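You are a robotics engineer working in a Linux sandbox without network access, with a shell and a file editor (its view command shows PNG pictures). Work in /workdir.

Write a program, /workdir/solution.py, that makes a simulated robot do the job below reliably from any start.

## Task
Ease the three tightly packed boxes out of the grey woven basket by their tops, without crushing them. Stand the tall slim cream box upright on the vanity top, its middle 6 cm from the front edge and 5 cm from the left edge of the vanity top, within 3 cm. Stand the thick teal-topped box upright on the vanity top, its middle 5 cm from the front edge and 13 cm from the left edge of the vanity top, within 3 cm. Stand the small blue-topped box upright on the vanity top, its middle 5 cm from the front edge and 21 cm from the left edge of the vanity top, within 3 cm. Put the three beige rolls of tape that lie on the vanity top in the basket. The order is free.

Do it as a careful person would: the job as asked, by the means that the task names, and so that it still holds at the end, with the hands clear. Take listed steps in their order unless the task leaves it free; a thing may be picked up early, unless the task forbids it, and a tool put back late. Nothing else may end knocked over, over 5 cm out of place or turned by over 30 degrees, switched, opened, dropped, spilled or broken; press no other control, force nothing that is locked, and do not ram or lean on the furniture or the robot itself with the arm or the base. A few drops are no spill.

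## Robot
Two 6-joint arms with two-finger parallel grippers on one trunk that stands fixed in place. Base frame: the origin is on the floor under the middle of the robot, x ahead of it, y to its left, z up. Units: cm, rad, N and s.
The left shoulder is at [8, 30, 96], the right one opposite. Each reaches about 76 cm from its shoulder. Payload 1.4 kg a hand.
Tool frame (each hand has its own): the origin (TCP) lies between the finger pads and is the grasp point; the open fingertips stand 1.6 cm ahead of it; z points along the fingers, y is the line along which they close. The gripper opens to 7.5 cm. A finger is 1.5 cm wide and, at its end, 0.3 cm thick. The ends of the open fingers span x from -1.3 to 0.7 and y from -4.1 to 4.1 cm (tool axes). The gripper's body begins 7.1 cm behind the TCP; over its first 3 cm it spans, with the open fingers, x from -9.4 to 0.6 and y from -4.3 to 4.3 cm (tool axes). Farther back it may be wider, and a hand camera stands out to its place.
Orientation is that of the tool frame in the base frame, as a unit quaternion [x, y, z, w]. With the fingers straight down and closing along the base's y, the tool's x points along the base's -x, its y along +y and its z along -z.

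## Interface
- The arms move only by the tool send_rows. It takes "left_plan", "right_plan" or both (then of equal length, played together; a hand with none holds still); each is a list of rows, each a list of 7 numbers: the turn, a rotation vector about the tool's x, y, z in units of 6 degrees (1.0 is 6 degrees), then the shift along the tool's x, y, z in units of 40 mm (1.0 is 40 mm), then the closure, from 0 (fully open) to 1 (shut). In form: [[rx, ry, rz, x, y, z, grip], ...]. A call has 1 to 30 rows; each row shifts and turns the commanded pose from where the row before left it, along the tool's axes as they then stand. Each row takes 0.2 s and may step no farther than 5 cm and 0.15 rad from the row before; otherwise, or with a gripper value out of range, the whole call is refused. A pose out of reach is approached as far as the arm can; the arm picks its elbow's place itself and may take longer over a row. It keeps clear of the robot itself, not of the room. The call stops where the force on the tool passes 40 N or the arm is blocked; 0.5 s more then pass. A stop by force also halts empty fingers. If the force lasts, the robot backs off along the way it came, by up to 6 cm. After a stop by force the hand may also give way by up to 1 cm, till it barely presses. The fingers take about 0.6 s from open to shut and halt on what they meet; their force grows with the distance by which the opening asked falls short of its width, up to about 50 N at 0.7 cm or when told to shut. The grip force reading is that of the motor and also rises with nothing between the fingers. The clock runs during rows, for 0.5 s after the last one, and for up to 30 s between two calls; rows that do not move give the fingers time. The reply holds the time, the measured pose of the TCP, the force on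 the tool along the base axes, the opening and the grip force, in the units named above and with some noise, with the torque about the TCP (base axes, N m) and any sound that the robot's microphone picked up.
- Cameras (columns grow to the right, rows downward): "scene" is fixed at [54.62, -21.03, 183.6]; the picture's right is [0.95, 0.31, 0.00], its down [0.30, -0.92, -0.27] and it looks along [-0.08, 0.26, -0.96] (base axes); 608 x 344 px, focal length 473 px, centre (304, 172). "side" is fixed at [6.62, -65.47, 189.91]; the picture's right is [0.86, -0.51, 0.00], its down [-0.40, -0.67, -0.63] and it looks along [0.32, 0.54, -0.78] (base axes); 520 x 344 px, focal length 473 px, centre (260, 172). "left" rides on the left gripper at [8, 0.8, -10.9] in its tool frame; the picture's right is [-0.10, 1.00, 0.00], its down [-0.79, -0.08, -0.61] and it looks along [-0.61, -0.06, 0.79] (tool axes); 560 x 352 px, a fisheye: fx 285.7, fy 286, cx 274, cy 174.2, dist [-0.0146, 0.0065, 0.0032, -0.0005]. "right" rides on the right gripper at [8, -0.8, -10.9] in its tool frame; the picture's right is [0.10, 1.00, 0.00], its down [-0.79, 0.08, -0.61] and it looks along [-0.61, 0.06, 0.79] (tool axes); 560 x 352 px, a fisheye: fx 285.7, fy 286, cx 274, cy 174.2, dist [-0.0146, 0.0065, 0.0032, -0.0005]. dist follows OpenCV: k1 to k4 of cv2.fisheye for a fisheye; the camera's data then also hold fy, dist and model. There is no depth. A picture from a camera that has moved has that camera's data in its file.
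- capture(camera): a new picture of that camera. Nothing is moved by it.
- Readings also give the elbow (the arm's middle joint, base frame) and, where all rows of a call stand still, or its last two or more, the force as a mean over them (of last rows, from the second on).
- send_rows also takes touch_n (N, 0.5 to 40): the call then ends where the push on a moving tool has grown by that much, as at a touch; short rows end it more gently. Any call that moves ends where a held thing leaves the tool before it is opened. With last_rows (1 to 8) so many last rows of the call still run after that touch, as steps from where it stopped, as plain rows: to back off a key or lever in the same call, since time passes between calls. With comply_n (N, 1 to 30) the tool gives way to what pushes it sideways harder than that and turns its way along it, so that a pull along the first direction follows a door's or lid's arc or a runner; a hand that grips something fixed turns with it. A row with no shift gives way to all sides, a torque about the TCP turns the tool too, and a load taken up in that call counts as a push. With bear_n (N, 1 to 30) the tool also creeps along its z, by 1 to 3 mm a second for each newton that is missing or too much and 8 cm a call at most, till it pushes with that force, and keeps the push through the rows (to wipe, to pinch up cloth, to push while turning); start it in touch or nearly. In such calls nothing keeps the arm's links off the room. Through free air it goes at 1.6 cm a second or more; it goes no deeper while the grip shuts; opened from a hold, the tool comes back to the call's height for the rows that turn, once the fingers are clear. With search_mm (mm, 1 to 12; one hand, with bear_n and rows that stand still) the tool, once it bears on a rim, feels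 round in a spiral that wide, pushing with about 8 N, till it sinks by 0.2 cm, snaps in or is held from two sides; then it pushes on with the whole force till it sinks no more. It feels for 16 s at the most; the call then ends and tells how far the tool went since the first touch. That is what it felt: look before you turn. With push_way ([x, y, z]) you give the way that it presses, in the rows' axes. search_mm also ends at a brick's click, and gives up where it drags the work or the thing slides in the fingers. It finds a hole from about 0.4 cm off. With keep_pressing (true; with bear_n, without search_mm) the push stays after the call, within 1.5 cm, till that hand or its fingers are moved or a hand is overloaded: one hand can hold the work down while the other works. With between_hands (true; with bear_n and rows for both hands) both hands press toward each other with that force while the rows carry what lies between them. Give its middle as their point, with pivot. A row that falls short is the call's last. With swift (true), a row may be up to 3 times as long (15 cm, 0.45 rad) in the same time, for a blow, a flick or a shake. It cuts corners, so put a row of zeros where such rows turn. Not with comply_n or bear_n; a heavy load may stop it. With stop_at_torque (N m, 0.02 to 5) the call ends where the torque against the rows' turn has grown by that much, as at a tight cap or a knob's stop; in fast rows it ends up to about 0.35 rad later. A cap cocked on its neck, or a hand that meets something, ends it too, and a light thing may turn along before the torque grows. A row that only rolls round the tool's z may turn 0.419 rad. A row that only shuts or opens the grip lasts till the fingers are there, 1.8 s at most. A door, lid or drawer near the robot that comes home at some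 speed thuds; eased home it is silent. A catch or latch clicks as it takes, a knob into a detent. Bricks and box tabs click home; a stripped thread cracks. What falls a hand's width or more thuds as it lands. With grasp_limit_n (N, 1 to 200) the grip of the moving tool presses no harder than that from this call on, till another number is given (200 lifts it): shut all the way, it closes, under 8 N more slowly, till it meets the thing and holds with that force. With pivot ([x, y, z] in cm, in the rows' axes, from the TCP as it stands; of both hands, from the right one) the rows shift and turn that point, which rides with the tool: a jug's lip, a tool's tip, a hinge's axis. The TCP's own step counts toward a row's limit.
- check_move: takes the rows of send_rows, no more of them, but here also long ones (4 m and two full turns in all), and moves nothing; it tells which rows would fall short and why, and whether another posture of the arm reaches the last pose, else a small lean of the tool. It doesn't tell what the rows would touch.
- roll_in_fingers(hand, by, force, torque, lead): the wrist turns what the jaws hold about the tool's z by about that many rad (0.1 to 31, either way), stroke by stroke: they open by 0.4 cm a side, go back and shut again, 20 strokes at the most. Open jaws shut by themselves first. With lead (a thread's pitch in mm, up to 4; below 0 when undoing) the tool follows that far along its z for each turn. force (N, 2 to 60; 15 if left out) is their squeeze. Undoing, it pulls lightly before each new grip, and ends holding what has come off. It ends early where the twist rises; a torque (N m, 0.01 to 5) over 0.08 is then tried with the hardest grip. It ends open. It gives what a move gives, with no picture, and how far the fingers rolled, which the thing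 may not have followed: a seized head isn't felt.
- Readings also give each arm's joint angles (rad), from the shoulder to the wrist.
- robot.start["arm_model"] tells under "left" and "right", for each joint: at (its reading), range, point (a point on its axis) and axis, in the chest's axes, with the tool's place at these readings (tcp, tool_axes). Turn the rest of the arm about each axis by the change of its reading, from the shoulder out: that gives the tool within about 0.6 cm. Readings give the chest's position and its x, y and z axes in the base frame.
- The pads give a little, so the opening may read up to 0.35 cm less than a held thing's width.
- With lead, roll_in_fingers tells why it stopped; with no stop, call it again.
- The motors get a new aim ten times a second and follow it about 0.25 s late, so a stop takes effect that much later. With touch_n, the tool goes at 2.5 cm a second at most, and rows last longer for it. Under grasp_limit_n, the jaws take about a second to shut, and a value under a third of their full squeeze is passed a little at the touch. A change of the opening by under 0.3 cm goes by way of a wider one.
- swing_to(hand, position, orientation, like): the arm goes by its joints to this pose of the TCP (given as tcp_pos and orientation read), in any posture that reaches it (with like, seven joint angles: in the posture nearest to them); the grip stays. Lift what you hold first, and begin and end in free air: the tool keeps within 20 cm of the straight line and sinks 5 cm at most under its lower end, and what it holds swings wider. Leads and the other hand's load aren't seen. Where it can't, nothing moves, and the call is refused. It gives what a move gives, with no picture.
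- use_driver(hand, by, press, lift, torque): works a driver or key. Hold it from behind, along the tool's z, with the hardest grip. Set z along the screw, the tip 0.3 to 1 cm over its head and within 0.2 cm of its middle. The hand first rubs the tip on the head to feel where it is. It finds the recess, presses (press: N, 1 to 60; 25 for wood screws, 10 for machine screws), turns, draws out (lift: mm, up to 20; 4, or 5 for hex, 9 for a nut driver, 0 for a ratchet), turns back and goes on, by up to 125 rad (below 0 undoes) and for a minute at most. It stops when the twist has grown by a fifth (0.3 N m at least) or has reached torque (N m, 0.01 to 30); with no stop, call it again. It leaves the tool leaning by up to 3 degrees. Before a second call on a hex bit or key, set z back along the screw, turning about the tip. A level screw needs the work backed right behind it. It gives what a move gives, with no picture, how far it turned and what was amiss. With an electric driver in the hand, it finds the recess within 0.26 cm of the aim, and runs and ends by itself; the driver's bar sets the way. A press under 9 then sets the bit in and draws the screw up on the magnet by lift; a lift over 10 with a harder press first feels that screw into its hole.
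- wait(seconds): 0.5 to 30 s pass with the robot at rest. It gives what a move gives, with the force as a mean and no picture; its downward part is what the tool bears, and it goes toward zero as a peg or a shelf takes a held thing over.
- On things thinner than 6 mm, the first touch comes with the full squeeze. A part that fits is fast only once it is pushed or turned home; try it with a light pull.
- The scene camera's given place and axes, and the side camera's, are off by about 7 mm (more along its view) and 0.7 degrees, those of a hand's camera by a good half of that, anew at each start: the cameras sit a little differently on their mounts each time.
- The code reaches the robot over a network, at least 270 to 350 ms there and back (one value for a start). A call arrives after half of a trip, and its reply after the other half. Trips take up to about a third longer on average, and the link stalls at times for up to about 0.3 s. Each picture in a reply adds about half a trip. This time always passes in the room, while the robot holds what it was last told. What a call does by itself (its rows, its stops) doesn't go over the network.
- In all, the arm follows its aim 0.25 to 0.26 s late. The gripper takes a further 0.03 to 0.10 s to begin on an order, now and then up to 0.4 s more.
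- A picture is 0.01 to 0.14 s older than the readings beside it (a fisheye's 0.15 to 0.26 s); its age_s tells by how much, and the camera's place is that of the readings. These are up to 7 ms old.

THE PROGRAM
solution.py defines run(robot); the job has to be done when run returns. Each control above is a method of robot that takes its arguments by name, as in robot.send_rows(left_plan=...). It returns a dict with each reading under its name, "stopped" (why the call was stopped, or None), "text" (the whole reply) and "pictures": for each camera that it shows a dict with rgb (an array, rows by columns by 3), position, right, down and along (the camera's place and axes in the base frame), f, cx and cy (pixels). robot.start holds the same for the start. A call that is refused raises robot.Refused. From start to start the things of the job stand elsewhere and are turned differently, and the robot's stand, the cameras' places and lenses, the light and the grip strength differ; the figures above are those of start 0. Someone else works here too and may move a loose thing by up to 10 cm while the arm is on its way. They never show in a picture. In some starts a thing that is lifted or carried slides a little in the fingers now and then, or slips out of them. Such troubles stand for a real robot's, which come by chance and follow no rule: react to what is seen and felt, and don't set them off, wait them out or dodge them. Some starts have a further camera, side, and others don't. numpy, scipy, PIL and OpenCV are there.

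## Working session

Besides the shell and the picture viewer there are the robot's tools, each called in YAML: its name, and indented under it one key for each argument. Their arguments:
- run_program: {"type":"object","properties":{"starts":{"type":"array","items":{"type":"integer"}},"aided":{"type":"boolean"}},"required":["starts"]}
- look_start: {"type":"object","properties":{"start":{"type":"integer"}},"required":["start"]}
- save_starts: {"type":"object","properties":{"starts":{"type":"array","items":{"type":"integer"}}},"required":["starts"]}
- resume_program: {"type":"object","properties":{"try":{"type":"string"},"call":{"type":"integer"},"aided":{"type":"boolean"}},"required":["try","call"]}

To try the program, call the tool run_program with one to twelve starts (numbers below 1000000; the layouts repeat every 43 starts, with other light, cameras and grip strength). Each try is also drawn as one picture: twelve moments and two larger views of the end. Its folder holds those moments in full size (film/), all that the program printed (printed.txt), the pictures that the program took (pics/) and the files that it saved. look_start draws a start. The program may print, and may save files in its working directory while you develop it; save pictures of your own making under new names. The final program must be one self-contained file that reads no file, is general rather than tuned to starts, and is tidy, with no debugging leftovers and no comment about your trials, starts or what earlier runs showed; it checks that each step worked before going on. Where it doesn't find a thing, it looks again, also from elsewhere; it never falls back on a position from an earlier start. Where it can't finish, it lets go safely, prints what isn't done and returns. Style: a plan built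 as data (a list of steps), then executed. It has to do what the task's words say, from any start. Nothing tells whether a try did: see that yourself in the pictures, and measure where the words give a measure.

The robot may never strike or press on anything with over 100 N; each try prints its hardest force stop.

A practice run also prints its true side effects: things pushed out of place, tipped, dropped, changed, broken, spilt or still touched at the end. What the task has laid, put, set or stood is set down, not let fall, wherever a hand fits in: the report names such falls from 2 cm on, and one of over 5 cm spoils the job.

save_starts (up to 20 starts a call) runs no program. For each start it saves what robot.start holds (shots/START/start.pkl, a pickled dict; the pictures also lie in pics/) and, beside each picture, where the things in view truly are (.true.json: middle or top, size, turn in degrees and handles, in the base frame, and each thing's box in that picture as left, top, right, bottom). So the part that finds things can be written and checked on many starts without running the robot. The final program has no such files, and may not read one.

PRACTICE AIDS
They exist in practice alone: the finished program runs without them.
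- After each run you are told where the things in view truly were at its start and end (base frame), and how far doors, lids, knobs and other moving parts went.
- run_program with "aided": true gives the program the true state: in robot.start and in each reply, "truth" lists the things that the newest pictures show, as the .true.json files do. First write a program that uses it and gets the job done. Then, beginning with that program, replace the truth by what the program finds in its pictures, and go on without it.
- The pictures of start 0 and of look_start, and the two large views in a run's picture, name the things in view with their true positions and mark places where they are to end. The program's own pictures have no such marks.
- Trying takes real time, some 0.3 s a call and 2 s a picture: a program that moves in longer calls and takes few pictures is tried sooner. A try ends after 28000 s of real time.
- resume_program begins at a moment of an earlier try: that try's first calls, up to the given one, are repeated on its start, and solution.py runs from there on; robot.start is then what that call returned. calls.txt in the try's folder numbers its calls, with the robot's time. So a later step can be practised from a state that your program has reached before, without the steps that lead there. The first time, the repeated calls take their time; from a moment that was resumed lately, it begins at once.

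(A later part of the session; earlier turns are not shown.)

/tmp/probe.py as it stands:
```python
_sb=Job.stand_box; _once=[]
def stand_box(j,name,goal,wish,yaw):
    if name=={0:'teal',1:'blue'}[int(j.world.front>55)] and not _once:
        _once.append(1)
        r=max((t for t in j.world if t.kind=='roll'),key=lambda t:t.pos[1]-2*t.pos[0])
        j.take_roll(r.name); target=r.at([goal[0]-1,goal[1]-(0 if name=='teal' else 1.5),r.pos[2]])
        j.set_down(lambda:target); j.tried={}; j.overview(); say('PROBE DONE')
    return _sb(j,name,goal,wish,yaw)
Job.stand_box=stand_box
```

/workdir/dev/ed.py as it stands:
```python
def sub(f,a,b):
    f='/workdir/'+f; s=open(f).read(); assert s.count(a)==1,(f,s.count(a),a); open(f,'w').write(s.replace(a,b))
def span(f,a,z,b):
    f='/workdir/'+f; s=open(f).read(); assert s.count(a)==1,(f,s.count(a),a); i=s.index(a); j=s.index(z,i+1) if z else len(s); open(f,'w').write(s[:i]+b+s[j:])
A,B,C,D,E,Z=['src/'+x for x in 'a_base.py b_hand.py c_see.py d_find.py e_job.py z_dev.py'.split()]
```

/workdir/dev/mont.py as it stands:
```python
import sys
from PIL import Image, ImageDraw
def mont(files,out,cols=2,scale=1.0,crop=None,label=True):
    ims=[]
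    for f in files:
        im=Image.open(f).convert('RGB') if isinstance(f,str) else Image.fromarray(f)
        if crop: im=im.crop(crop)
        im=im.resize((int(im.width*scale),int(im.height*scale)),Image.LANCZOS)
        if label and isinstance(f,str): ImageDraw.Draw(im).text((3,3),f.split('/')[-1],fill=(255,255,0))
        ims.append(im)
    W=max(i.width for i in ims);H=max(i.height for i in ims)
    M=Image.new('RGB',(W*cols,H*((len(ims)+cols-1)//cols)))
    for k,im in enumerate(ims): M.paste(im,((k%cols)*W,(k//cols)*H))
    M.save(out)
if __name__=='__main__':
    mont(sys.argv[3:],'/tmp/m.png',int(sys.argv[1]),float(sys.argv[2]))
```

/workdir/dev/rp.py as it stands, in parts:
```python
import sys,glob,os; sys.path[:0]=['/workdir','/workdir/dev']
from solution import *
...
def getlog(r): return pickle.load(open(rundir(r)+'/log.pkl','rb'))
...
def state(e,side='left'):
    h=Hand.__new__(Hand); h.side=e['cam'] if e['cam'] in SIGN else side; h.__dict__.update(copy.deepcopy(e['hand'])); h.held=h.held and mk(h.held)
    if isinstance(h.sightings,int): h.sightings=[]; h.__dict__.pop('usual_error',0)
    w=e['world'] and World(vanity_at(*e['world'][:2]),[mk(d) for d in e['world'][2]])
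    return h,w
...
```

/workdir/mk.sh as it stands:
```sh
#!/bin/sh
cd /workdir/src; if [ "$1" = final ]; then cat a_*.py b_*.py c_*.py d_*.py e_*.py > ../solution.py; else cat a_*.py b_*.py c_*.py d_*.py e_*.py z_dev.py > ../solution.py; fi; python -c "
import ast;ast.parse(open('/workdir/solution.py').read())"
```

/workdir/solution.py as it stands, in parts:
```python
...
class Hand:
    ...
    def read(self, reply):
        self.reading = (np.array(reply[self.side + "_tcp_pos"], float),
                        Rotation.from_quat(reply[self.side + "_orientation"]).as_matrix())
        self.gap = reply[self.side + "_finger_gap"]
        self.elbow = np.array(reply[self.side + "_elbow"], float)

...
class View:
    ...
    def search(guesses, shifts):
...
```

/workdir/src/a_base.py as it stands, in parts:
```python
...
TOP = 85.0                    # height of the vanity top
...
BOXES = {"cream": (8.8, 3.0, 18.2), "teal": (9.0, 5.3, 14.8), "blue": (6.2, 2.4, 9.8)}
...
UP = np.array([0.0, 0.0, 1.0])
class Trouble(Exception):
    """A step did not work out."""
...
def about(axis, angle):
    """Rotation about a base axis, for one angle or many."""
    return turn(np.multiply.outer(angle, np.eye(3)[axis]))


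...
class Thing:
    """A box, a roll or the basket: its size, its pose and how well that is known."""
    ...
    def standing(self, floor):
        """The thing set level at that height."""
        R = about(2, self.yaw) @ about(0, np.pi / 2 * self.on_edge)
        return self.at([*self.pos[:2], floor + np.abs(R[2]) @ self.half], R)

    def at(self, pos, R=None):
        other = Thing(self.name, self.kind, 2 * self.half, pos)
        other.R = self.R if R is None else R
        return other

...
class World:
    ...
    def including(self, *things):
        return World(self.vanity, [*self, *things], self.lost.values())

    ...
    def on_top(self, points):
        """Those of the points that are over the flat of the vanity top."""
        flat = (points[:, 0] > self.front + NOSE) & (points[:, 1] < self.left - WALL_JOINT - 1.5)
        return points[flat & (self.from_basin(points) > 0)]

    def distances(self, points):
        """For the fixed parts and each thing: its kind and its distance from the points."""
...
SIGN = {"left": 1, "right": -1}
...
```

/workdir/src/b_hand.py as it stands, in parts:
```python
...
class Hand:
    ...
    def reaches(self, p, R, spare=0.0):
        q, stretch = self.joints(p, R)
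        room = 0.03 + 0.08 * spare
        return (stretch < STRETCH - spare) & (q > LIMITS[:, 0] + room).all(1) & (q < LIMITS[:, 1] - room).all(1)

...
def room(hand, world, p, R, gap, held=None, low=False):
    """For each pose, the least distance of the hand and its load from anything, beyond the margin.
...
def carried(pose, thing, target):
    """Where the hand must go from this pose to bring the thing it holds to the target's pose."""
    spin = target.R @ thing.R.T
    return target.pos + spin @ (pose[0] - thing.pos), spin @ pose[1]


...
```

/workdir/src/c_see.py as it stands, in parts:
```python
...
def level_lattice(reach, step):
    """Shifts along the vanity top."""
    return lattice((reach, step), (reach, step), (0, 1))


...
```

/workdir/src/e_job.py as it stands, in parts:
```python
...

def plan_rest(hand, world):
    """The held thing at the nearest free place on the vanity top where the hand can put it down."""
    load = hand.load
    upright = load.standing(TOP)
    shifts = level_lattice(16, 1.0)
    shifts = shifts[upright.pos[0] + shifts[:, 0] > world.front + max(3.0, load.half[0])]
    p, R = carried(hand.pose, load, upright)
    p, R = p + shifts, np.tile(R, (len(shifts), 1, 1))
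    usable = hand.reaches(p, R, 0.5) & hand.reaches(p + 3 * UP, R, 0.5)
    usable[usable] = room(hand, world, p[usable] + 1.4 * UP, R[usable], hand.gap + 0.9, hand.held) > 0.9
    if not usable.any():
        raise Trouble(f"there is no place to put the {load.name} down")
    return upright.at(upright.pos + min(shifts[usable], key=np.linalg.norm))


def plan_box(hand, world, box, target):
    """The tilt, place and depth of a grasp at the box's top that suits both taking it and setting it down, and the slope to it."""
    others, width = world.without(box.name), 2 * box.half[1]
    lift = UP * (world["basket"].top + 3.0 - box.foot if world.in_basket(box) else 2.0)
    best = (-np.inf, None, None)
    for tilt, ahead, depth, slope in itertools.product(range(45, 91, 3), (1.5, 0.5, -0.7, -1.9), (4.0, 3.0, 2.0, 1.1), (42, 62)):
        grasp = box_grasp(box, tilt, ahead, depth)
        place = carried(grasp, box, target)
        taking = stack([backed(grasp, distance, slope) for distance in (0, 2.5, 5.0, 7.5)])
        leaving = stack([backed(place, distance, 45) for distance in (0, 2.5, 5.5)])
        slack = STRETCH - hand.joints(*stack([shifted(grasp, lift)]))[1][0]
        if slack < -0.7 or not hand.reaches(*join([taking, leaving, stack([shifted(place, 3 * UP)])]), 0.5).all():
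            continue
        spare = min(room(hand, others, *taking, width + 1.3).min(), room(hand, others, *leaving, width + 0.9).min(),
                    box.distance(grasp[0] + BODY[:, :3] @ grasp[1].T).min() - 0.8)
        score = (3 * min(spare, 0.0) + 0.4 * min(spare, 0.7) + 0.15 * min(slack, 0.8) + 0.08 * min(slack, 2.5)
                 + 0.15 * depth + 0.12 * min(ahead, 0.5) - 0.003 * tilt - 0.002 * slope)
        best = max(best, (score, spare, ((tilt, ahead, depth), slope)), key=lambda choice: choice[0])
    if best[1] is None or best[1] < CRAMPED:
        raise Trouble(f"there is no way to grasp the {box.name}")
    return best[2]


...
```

run_program:
  starts: [168,190]
  aided: true

```text
start 168: the program ran to its end; ended at 525 s after 358 calls; force stops 0; side effects: none; picture: runs/035_start168/film.png
truly, at the start (base frame, cm): scent refill box middle [67.2, 11.2, 94.5], turned 0.0 degrees; vanity top left end top [66.0, 18.5, 85.0], turned -90.0 degrees; cotton buds box middle [67.2, 15.6, 92.8], turned 0.0 degrees; gauze box middle [67.2, 8.3, 90.3], turned 0.0 degrees; plaster tape roll middle [60.5, 2.5, 85.8], turned -90.0 degrees; woven basket middle [67.2, 12.5, 89.4], turned -90.0 degrees; plaster tape roll middle [54.7, 1.5, 85.8], turned -90.0 degrees; plaster tape roll middle [54.6, -7.4, 85.8], turned -162.0 degrees; hand cream sachet middle [65.0, -55.0, 85.2], turned -90.0 degrees; squeezed toothpaste tube middle [56.9, -64.0, 85.9], turned -90.0 degrees; hand brush middle [45.2, 58.2, 74.8], turned -90.0 degrees; candle glass middle [59.8, 45.8, 111.7], turned -90.0 degrees; room spray bottle middle [60.4, 33.3, 117.9], turned -160.0 degrees; dustpan middle [48.2, 58.2, 73.6], turned -90.0 degrees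; squeezed toothpaste tube cap middle [63.8, -64.0, 86.7], turned -90.0 degrees; first aid tin middle [56.2, 56.8, 111.1], turned -90.0 degrees
truly, at the end (base frame, cm): scent refill box middle [57.1, 25.5, 94.1], turned 8.0 degrees; vanity top left end top [66.0, 18.5, 85.0], turned -90.0 degrees; cotton buds box middle [56.7, 17.8, 92.4], turned 5.0 degrees; gauze box middle [67.0, 8.4, 90.3], turned 1.0 degrees; plaster tape roll middle [60.5, 2.5, 85.8], turned -90.0 degrees; woven basket middle [66.9, 12.6, 89.4], turned -90.0 degrees; plaster tape roll middle [55.8, 6.1, 85.8], turned -95.0 degrees; plaster tape roll middle [54.6, -7.4, 85.8], turned -162.0 degrees; room spray bottle middle [60.4, 33.3, 117.9], turned -160.0 degrees; spray trigger middle [59.5, 35.8, 123.8], turned to -0.0 degrees (shut 0.0, open 22.0); squeezed toothpaste tube middle [56.9, -64.0, 85.9], turned -90.0 degrees; candle glass middle [59.8, 45.8, 111.7], turned -90.0 degrees; hand cream sachet middle [65.0, -55.0, 85.2], turned -90.0 degrees; squeezed toothpaste tube cap middle [63.8, -64.0, 86.7], turned -90.0 degrees
truly, parts that move: spray trigger turns from 0 (shut) to 22 (open) degrees: -0 at the start, -0 to -0 on the way, -0 at the end; soap dispenser pump slides from 0 (shut) to 14 (open) mm: -0 at the start, -0 to -0 on the way, -0 at the end; first aid tin lid turns from 0 (shut) to 100 (open) degrees: -0 at the start, -0 to -0 on the way, -0 at the end; left vanity door turns from 0 (shut) to 88 (open) degrees: 0 at the start, 0 to 0 on the way, 0 at the end
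stand the blue box 5 cm from the front edge and 21 cm from the left edge: there is no place to put the roll 1 down
stand the blue box 5 cm from the front edge and 21 cm from the left edge: there is no place to put the roll 1 down
stand the blue box 5 cm from the front edge and 21 cm from the left edge: there is no place to put the roll 1 down
stand the blue box 5 cm from the front edge and 21 cm from the left edge: there is no place to put the roll 1 down
stand the blue box 5 cm from the front edge and 21 cm from the left edge: there is no place to put the roll 1 down
stand the blue box 5 cm from the front edge and 21 cm from the left edge: there is no place to put the roll 1 down
not done: stand the blue box 5 cm from the front edge and 21 cm from the left edge
not done: put roll 1 of 3 in the basket
not done: put roll 2 of 3 in the basket
not done: put roll 3 of 3 in the basket

start 190: the program ran to its end; ended at 458 s after 337 calls; force stops 0; side effects: none; picture: runs/035_start190/film.png
truly, at the start (base frame, cm): scent refill box middle [72.2, 12.7, 94.5], turned 0.0 degrees; vanity top left end top [71.0, 18.5, 85.0], turned -90.0 degrees; cotton buds box middle [72.2, 17.1, 92.8], turned 0.0 degrees; gauze box middle [72.2, 9.8, 90.3], turned 0.0 degrees; plaster tape roll middle [65.5, 4.0, 85.8], turned -90.0 degrees; woven basket middle [72.2, 14.0, 89.4], turned -90.0 degrees; plaster tape roll middle [59.7, 3.0, 85.8], turned -90.0 degrees; plaster tape roll middle [60.9, -3.9, 85.8], turned -1.0 degrees; hand cream sachet middle [70.0, -55.0, 85.2], turned -90.0 degrees; hand brush middle [50.2, 58.2, 74.8], turned -90.0 degrees; squeezed toothpaste tube middle [61.9, -64.0, 85.9], turned -90.0 degrees; dustpan middle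 [53.2, 58.2, 73.6], turned -90.0 degrees; candle glass middle [64.8, 45.8, 111.7], turned -90.0 degrees; room spray bottle middle [65.4, 33.3, 117.9], turned -160.0 degrees
truly, at the end (base frame, cm): scent refill box middle [62.3, 25.8, 94.1], turned 12.0 degrees; vanity top left end top [71.0, 18.5, 85.0], turned -90.0 degrees; cotton buds box middle [61.8, 18.6, 92.4], turned 1.0 degrees; gauze box middle [71.8, 9.9, 90.3], turned 1.0 degrees; plaster tape roll middle [65.5, 4.0, 85.8], turned -90.0 degrees; woven basket middle [71.8, 14.1, 89.4], turned -90.0 degrees; plaster tape roll middle [61.1, 10.6, 85.8], turned -93.0 degrees; plaster tape roll middle [60.9, -3.9, 85.8], turned -1.0 degrees; room spray bottle middle [65.4, 33.3, 117.9], turned -160.0 degrees; spray trigger middle [64.5, 35.8, 123.8], turned to -0.0 degrees (shut 0.0, open 22.0); candle glass middle [64.8, 45.8, 111.7], turned -90.0 degrees; squeezed toothpaste tube middle [61.9, -64.0, 85.9], turned -90.0 degrees
truly, parts that move: spray trigger turns from 0 (shut) to 22 (open) degrees: -0 at the start, -0 to -0 on the way, -0 at the end; soap dispenser pump slides from 0 (shut) to 14 (open) mm: -0 at the start, -0 to -0 on the way, -0 at the end; first aid tin lid turns from 0 (shut) to 100 (open) degrees: -0 at the start, -0 to -0 on the way, -0 at the end; heater stop valve turns from 0 (shut) to 90 (open) degrees: 90 at the start, 90 to 90 on the way, 90 at the end; green purge knob turns from 0 (shut) to 90 (open) degrees: 0 at the start, 0 to 0 on the way, 0 at the end; left vanity door turns from 0 (shut) to 88 (open) degrees: 0 at the start, 0 to 0 on the way, 0 at the end
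stand the cream box 6 cm from the front edge and 5 cm from the left edge: a move was stopped: stopped in row 1 (left hand): the held thing left the tool; the commanded pose is now the measured one
stand the blue box 5 cm from the front edge and 21 cm from the left edge: there is no place to put the roll 3 down
stand the blue box 5 cm from the front edge and 21 cm from the left edge: there is no place to put the roll 3 down
stand the blue box 5 cm from the front edge and 21 cm from the left edge: there is no place to put the roll 3 down
stand the blue box 5 cm from the front edge and 21 cm from the left edge: there is no place to put the roll 3 down
stand the blue box 5 cm from the front edge and 21 cm from the left edge: the roll 3 is not where it should be
stand the blue box 5 cm from the front edge and 21 cm from the left edge: there is no place to put the roll 3 down
not done: stand the blue box 5 cm from the front edge and 21 cm from the left edge
not done: put roll 1 of 3 in the basket
not done: put roll 2 of 3 in the basket
not done: put roll 3 of 3 in the basket
```

```bash
cd /workdir && cat > /tmp/e11.py <<'EOF'
import sys; sys.path.insert(0,'/workdir/dev')
from ed import *
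span(E,'''def plan_rest(hand, world):''','''

def plan_box''','''def plan_rest(hand, world):
    """The held thing at a near and roomy place on the vanity top where the hand can put it down."""
    load = hand.load
    upright = load.standing(TOP)
    spots = world.on_top(level_lattice(18, 0.8) + upright.pos)
    spots = spots[spots[:, 0] > world.front + max(2.7, load.half[0])]
    spots = spots[np.min([d for kind, d in world.distances(spots) if kind != "top"], 0) > load.half[1]]
    best = (-np.inf, None)
    for angle in np.arange(-3, 4) * 0.25:
        turned = upright.at(upright.pos, about(2, angle) @ upright.R)
        p, R = carried(hand.pose, load, turned)
        p, R = p + spots - upright.pos, np.tile(R, (len(spots), 1, 1))
        usable = hand.reaches(p, R, 1.5) & hand.reaches(p + 3 * UP, R, 0.5)
        spare = room(hand, world, p[usable] + 1.2 * UP, R[usable], hand.gap + 0.9, hand.held)
        for spot, free in zip(spots[usable][spare > 0], spare[spare > 0]):
            score = min(free, 0.9) - 0.05 * np.linalg.norm(spot - upright.pos) - 0.3 * abs(angle)
            best = max(best, (score, turned.at(spot)), key=lambda pair: pair[0])
    if best[1] is None:
        raise Trouble(f"there is no place to put the {load.name} down")
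    return best[1]
''')
EOF
python /tmp/e11.py && ./mk.sh && cat > /tmp/t62.py <<'EOF'
import sys,time; sys.path.insert(0,'/workdir/dev'); sys.path.insert(0,'/tmp')
from rp import *
for r in ('035_start168','035_start190','033_start184','033_start196'):
    Lg=getlog(r); n=0
    for k,e in enumerate(Lg):
        if e['hand']['held'] and e['cam'] in SIGN and (e['step'][0]=='put_down' or r<'034'):
            h,w=state(e); n+=1
            if n%5!=1 or n>22: continue
            if h.held.kind=='roll' and r>'034': w=w.including(Thing('place','box',BOXES['blue'],[w.front+4.6,w.left-19.8,89.9]))
            t=time.time()
            try: th=plan_rest(h,w); s=f'{th.pos-[w.front,w.left,0]} turn {np.degrees(th.yaw-h.load.yaw):.0f}'
            except Trouble as x: s=x
            print(r,k,h.held.name,h.load.pos-[w.front,w.left,0],'->',s,f'{time.time()-t:.1f}s')
EOF
python /tmp/t62.py
```

```text
035_start168 61 roll 1 [  3.58 -21.55  88.75] -> [  2.78 -30.35  85.8 ] turn -14 0.3s
035_start168 78 roll 1 [  4.26 -22.1   85.87] -> [  3.46 -30.9   85.8 ] turn -29 0.4s
035_start168 105 roll 1 [  3.42 -22.11  86.49] -> [  3.42 -30.91  85.8 ] turn -14 0.1s
035_start168 131 roll 1 [  3.48 -23.83  89.1 ] -> [  3.48 -31.03  85.8 ] turn 14 0.1s
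035_start190 63 roll 3 [  3.34 -22.34  88.86] -> [  3.34 -27.94  85.8 ] turn 0 0.3s
035_start190 92 roll 3 [  3.82 -21.58  86.67] -> [  3.02 -27.98  85.8 ] turn 14 0.1s
035_start190 128 roll 3 [  3.77 -19.62  88.63] -> [  2.97 -25.22  85.8 ] turn 0 0.2s
033_start184 10 cream [ 15.03 -18.98  99.29] -> [14.23 -8.58 94.1 ] turn 0 2.0s
033_start184 16 cream [ 4.74 -4.51 94.96] -> [ 4.74 -5.31 94.1 ] turn 0 1.4s
033_start184 27 teal [ 15.3  -14.47 105.46] -> [ 13.7  -15.27  92.4 ] turn -0 1.1s
033_start184 39 blue [ 15.32 -21.79  95.83] -> [ 15.32 -20.99  89.9 ] turn 0 1.8s
033_start184 45 blue [  4.6  -19.78  90.99] -> [  4.6  -19.78  89.9 ] turn -0 1.7s
033_start196 10 cream [ 15.38 -17.79  99.2 ] -> [15.38 -7.39 94.1 ] turn 0 1.7s
033_start196 15 cream [ 4.83 -4.31 97.3 ] -> [ 4.83 -5.11 94.1 ] turn 0 1.1s
033_start196 28 teal [ 15.33 -13.19 105.08] -> [ 15.33 -13.99  92.4 ] turn 0 1.0s
033_start196 40 blue [ 15.63 -20.33  95.79] -> [  5.23 -20.33  89.9 ] turn 0 1.4s
033_start196 45 blue [  4.67 -19.85  93.3 ] -> [  3.87 -19.85  89.9 ] turn 0 1.2s
```

```bash
cd /workdir && ./mk.sh && sed -i "s/\[int(j.world.front>55)\]/[int(j.world.front>55)]/; s/{0:'teal',1:'blue'}/{0:'teal',1:'blue'}/" /tmp/probe.py && cat /tmp/probe.py >> solution.py && grep -E "PROBE|== stand|take " runs/035_start168/log.txt | head -12
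```

```text
== stand_box cream t12
  take cream gap 2.92
  take roll 1 gap 5.03
PROBE DONE
== stand_box teal t120
  take roll 1 gap 4.92
  take teal gap 5.29
== stand_box blue t216
  take roll 1 gap 4.77
== stand_box blue t268
  take roll 1 gap 5.07
== stand_box blue t318
```

run_program:
  starts: [168,190]
  aided: true

```text
start 168: the program ran to its end; ended at 519 s after 307 calls; force stops 0; side effects: none; picture: runs/036_start168/film.png
truly, at the start (base frame, cm): scent refill box middle [67.2, 11.2, 94.5], turned 0.0 degrees; vanity top left end top [66.0, 18.5, 85.0], turned -90.0 degrees; cotton buds box middle [67.2, 15.6, 92.8], turned 0.0 degrees; gauze box middle [67.2, 8.3, 90.3], turned 0.0 degrees; plaster tape roll middle [60.5, 2.5, 85.8], turned -90.0 degrees; woven basket middle [67.2, 12.5, 89.4], turned -90.0 degrees; plaster tape roll middle [54.7, 1.5, 85.8], turned -90.0 degrees; plaster tape roll middle [54.6, -7.4, 85.8], turned -162.0 degrees; hand cream sachet middle [65.0, -55.0, 85.2], turned -90.0 degrees; squeezed toothpaste tube middle [56.9, -64.0, 85.9], turned -90.0 degrees; hand brush middle [45.2, 58.2, 74.8], turned -90.0 degrees; candle glass middle [59.8, 45.8, 111.7], turned -90.0 degrees; room spray bottle middle [60.4, 33.3, 117.9], turned -160.0 degrees; dustpan middle [48.2, 58.2, 73.6], turned -90.0 degrees; squeezed toothpaste tube cap middle [63.8, -64.0, 86.7], turned -90.0 degrees; first aid tin middle [56.2, 56.8, 111.1], turned -90.0 degrees
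truly, at the end (base frame, cm): scent refill box middle [57.2, 25.4, 94.1], turned 5.0 degrees; cotton buds box middle [56.5, 18.0, 92.4], turned 6.0 degrees; gauze box middle [56.9, 10.1, 89.9], turned 0.0 degrees; plaster tape roll middle [69.2, 10.3, 87.7], turned -77.0 degrees; woven basket middle [66.8, 12.7, 89.4], turned -90.0 degrees; plaster tape roll middle [66.0, 15.9, 86.2], turned -55.0 degrees; plaster tape roll middle [66.8, 10.9, 86.2], turned -136.0 degrees; room spray bottle middle [60.4, 33.3, 117.9], turned -160.0 degrees; spray trigger middle [59.5, 35.8, 123.8], turned to -0.0 degrees (shut 0.0, open 22.0); squeezed toothpaste tube middle [56.9, -64.0, 85.9], turned -90.0 degrees; hand cream sachet middle [65.0, -55.0, 85.2], turned -90.0 degrees; candle glass middle [59.8, 45.8, 111.7], turned -90.0 degrees; squeezed toothpaste tube cap middle [63.8, -64.0, 86.7], turned -90.0 degrees
truly, parts that move: spray trigger turns from 0 (shut) to 22 (open) degrees: -0 at the start, -0 to -0 on the way, -0 at the end; soap dispenser pump slides from 0 (shut) to 14 (open) mm: -0 at the start, -0 to -0 on the way, -0 at the end; first aid tin lid turns from 0 (shut) to 100 (open) degrees: -0 at the start, -0 to -0 on the way, -0 at the end; heater stop valve turns from 0 (shut) to 90 (open) degrees: 90 at the start, 90 to 90 on the way, 90 at the end; left vanity door turns from 0 (shut) to 88 (open) degrees: 0 at the start, 0 to 0 on the way, 0 at the end; basin tap lever turns from 0 (shut) to 25 (open) degrees: -0 at the start, -0 to -0 on the way, -0 at the end; basin tap heat collar turns from 45 (shut) to -45 (open) degrees: 0 at the start, 0 to 0 on the way, 0 at the end

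start 190: the program ran to its end; ended at 443 s after 283 calls; force stops 0; side effects: none; picture: runs/036_start190/film.png
truly, at the start (base frame, cm): scent refill box middle [72.2, 12.7, 94.5], turned 0.0 degrees; vanity top left end top [71.0, 18.5, 85.0], turned -90.0 degrees; cotton buds box middle [72.2, 17.1, 92.8], turned 0.0 degrees; gauze box middle [72.2, 9.8, 90.3], turned 0.0 degrees; plaster tape roll middle [65.5, 4.0, 85.8], turned -90.0 degrees; woven basket middle [72.2, 14.0, 89.4], turned -90.0 degrees; plaster tape roll middle [59.7, 3.0, 85.8], turned -90.0 degrees; plaster tape roll middle [60.9, -3.9, 85.8], turned -1.0 degrees; hand cream sachet middle [70.0, -55.0, 85.2], turned -90.0 degrees; hand brush middle [50.2, 58.2, 74.8], turned -90.0 degrees; squeezed toothpaste tube middle [61.9, -64.0, 85.9], turned -90.0 degrees; dustpan middle [53.2, 58.2, 73.6], turned -90.0 degrees; candle glass middle [64.8, 45.8, 111.7], turned -90.0 degrees; room spray bottle middle [65.4, 33.3, 117.9], turned -160.0 degrees
truly, at the end (base frame, cm): scent refill box middle [62.5, 25.9, 94.1], turned 13.0 degrees; vanity top left end top [71.0, 18.5, 85.0], turned -90.0 degrees; cotton buds box middle [61.9, 18.7, 92.4], turned 2.0 degrees; gauze box middle [61.9, 10.6, 89.9], turned 0.0 degrees; plaster tape roll middle [75.6, 11.9, 87.8], turned -95.0 degrees; woven basket middle [71.9, 14.0, 89.4], turned -90.0 degrees; plaster tape roll middle [70.1, 13.4, 87.8], turned -59.0 degrees; plaster tape roll middle [70.3, 12.6, 86.2], turned 59.0 degrees; room spray bottle middle [65.4, 33.3, 117.9], turned -160.0 degrees; spray trigger middle [64.5, 35.8, 123.8], turned to -0.0 degrees (shut 0.0, open 22.0); candle glass middle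 [64.8, 45.8, 111.7], turned -90.0 degrees; squeezed toothpaste tube middle [61.9, -64.0, 85.9], turned -90.0 degrees
truly, parts that move: spray trigger turns from 0 (shut) to 22 (open) degrees: -0 at the start, -0 to -0 on the way, -0 at the end; soap dispenser pump slides from 0 (shut) to 14 (open) mm: -0 at the start, -0 to -0 on the way, -0 at the end; heater stop valve turns from 0 (shut) to 90 (open) degrees: 90 at the start, 90 to 90 on the way, 90 at the end; first aid tin lid turns from 0 (shut) to 100 (open) degrees: -0 at the start, -0 to -0 on the way, -0 at the end; green purge knob turns from 0 (shut) to 90 (open) degrees: 0 at the start, 0 to 0 on the way, 0 at the end; left vanity door turns from 0 (shut) to 88 (open) degrees: 0 at the start, 0 to 0 on the way, 0 at the end; basin tap lever turns from 0 (shut) to 25 (open) degrees: -0 at the start, -0 to -0 on the way, -0 at the end; basin tap heat collar turns from 45 (shut) to -45 (open) degrees: 0 at the start, 0 to 0 on the way, 0 at the end
stand the blue box 5 cm from the front edge and 21 cm from the left edge: a move was stopped: stopped in row 5 (left hand): the held thing left the tool; the commanded pose is now the measured one
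```

```bash
cd /workdir && ./mk.sh && grep -v -E "fixed|load|plan_drop" runs/036_start168/log.txt | grep -B4 -A1 -E "~cream" | tail -22 | cut -c1-120; echo; for d in runs/03[03]_start*; do awk -v d=${d#runs/} '/== stand_box/{s=$3} /== stow_roll/{s="roll"} /~(cream|teal|blue)/{n=substr($1,2); if(s=="roll"|| (s=="teal"&&n=="cream") || (s=="blue"&&n!="blue")) o=o" | "s":"$0} END{if(o!="")print d,o}' $d/log.txt | tr -s ' ' | cut -c1-200; done
```

```text
  look#12 t47 at [54.4 9.9 114.6] err [-2.4 -0.7 2.0] [1.1 -4.5 -2.8] 
      ~cream [56.7, 25.6, 96.7] 14.0 1
  look#13 t54 at [55.3 25.1 103.8] err [-2.2 -0.5 1.9] [1.9 -4.7 -2.6]  tl:0.61 be:0.63 bt:0.22
      ~cream [56.6, 25.5, 95.1] 14.0 1
  look#15 t58 at [55.3 25.0 102.2] err [-2.2 -0.2 2.0] [2.1 -4.6 -2.4]  tl:0.64 be:0.62 bt:0.30
      ~cream [56.9, 25.0, 94.2] 13.0 1
  look#16 t65 at [55.4 24.6 101.3] err [-2.2 -0.4 2.0] [2.0 -4.6 -2.5]  tl:0.65 be:0.57 bt:0.40
      ~cream [57.1, 24.8, 94.1] 12.0 0
  look#17 t70 at [51.7 23.9 105.4] err [-2.3 -0.2 2.1] [2.0 -4.5 -2.4]  tl:0.52 be:0.55 cm:0.45
--
  look#22 t93 at [53.3 1.0 86.8] err [-1.6 -1.2 1.4] [-0.4 -4.6 -3.3]  tl:0.51 bt:0.67 r1:0.52 r2:0.53 r3:0.60
  take roll 1 gap 5.03
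      ~roll [56.5, 17.0, 88.7] 1
  look#23 t103 at [55.3 16.5 90.0] err [-1.3 -0.9 1.6] [1.2 -4.5 -2.7]  tl:0.30 bt:0.62 r2:0.60 r3:0.57 cm:0.60
      ~cream [57.1, 25.0, 94.1] 9.0 0
      ~roll [56.1, 17.2, 86.7] 1
  look#25 t108 at [54.8 16.6 87.9] err [-1.4 -1.0 1.5] [1.0 -4.9 -2.7]  bt:0.57 r2:0.56 r3:0.50 cm:0.61
      ~roll [56.5, 17.1, 85.8] 0
  look#26 t115 at [55.2 16.5 87.0] err [-1.4 -1.0 1.6] [1.0 -5.0 -2.8]  bt:0.51 r2:0.57 r3:0.58 cm:0.65
== overview t119
      ~cream [57.2, 25.4, 94.1] 5.0 0
  look#29 t126 at [40.6 8.5 106.6] err [-1.1 -1.4 1.0] [-1.1 -4.0 -3.6]  tl:0.59 be:0.59 bt:0.43 r2:0.51 r3:0.56 cm:0.36
```

```bash
cd /workdir && rm -rf bak/src6 && cp -r src bak/src6 && ./mk.sh final && python - <<'EOF'
import ast,re,collections
s=open('solution.py').read(); t=ast.parse(s)
names=collections.Counter(re.findall(r'[A-Za-z_]\w*',s))
for n in ast.walk(t):
    if isinstance(n,(ast.FunctionDef,ast.ClassDef)) and names[n.name]<2: print('unused',n.name)
    if isinstance(n,ast.FunctionDef):
        st={x.id for x in ast.walk(n) if isinstance(x,ast.Name) and isinstance(x.ctx,ast.Store)}|{a.arg for a in n.args.args}
        ld={x.id for x in ast.walk(n) if isinstance(x,ast.Name) and isinstance(x.ctx,ast.Load)}
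        if st-ld-{'_','self'}: print(n.name,'unused local',st-ld-{'_','self'})
for n in t.body:
    if isinstance(n,ast.Assign):
        for x in ast.walk(n.targets[0]):
            if isinstance(x,ast.Name) and names[x.id]<2: print('unused const',x.id)
L=s.split('\n'); print(len(L),'lines; >120:',sum(len(l)>120 for l in L))
for i,l in enumerate(L,1):
    if len(l)>120: print(i,len(l),l.strip()[:70])
print([ (i,l.strip()) for i,l in enumerate(L,1) if re.search(r'open\(|pickle|truth|print\(',l)])
EOF
```

```text
unused run
unused __getitem__
unused __iter__
is_ready unused local {'job'}
unused const JOINTS
1792 lines; >120: 27
226 122 return 25 * np.hypot((points[..., 0] - self.front - 26.5) / 23.5, (poi
397 124 """Go through the poses at speed cm a row, through free air unless tol
404 123 if stretch[1:].max() > STRETCH + 1.0 or (q[1:] < LIMITS[:, 0] - 0.02).
578 125 self.lie = cv2.GaussianBlur(np.dstack([xx - yy, 2 * xy]) / (xx + yy + 
614 121 across, lengthwise = (np.linalg.norm(gx * d[:, None, :1] + gy * d[:, N
644 125 apart = np.sort(np.unique(np.rint(self.pixels(thing.place(points)) / (
691 121 parts.append((np.c_[radius * np.cos(a), radius * np.sin(a), z + 0 * a]
750 125 np.r_[[[-5.5, -3.75, -5.6]], *FINGER_EDGES[2:4], [[0.8, -6.05, -7], [-
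811 124 return view.edges(*join([(t.place(points), directions @ t.R.T) for t, 
820 129 scores = view.match(view.pixels(thing.place(points) + shifts[:, None],
825 140 x, left = view.fit(edges_of, np.concatenate(x), np.concatenate(doubts)
839 123 points, directions = (a[::2] for a in join([(t.place(points), directio
846 123 scores = found.sum(1) / (len(points) + 25) - 0.02 * (((usual[:3] + shi
1118 128 + (thing.half[2] - teal.half[2] - BASKET_WALL * (thing.kind == "basket
1128 133 fits = [best_near([view], packed(order, teal), [], 3.0, 0.3, np.arange
1146 122 """Find the front edge and the joint with the wall by how the colour c
1157 130 inside, beyond = (sample(view.tint, view.pixels(points + way * outward
1216 131 """The tilt, place and depth of a grasp at the box's top that suits bo
1220 129 for tilt, ahead, depth, slope in itertools.product(range(45, 91, 3), (
1243 121 ways = [stack([backed(roll_grasp(roll, *choice), distance, 65) for cho
1266 125 sink = np.minimum(headroom(hand, world, p, R, held.width() + 0.75, hel
1269 122 above = p + np.maximum(2.0, basket.half[2] + sink + np.maximum(2.6, 1.
1461 129 return [thing.name for thing in before if thing.name not in now or np.
1538 125 """Ease the held box up, nearer too where the arm is short, till its f
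1549 125 spots = [p + up * UP + way * back for up in np.arange(rise, 0.6, -0.2)
1568 123 """Bring the held thing over a place that is still free when it gets t
1767 122 step = next((step for step in plan if tries[step] < TRIES and step.is_
[(1759, 'print("while recovering:", trouble)'), (1778, 'print(f"{step or \'last look\'}: {trouble}")'), (1788, 'print("giving up:", trouble)'), (1791, 'print("not done:", step)')]
```

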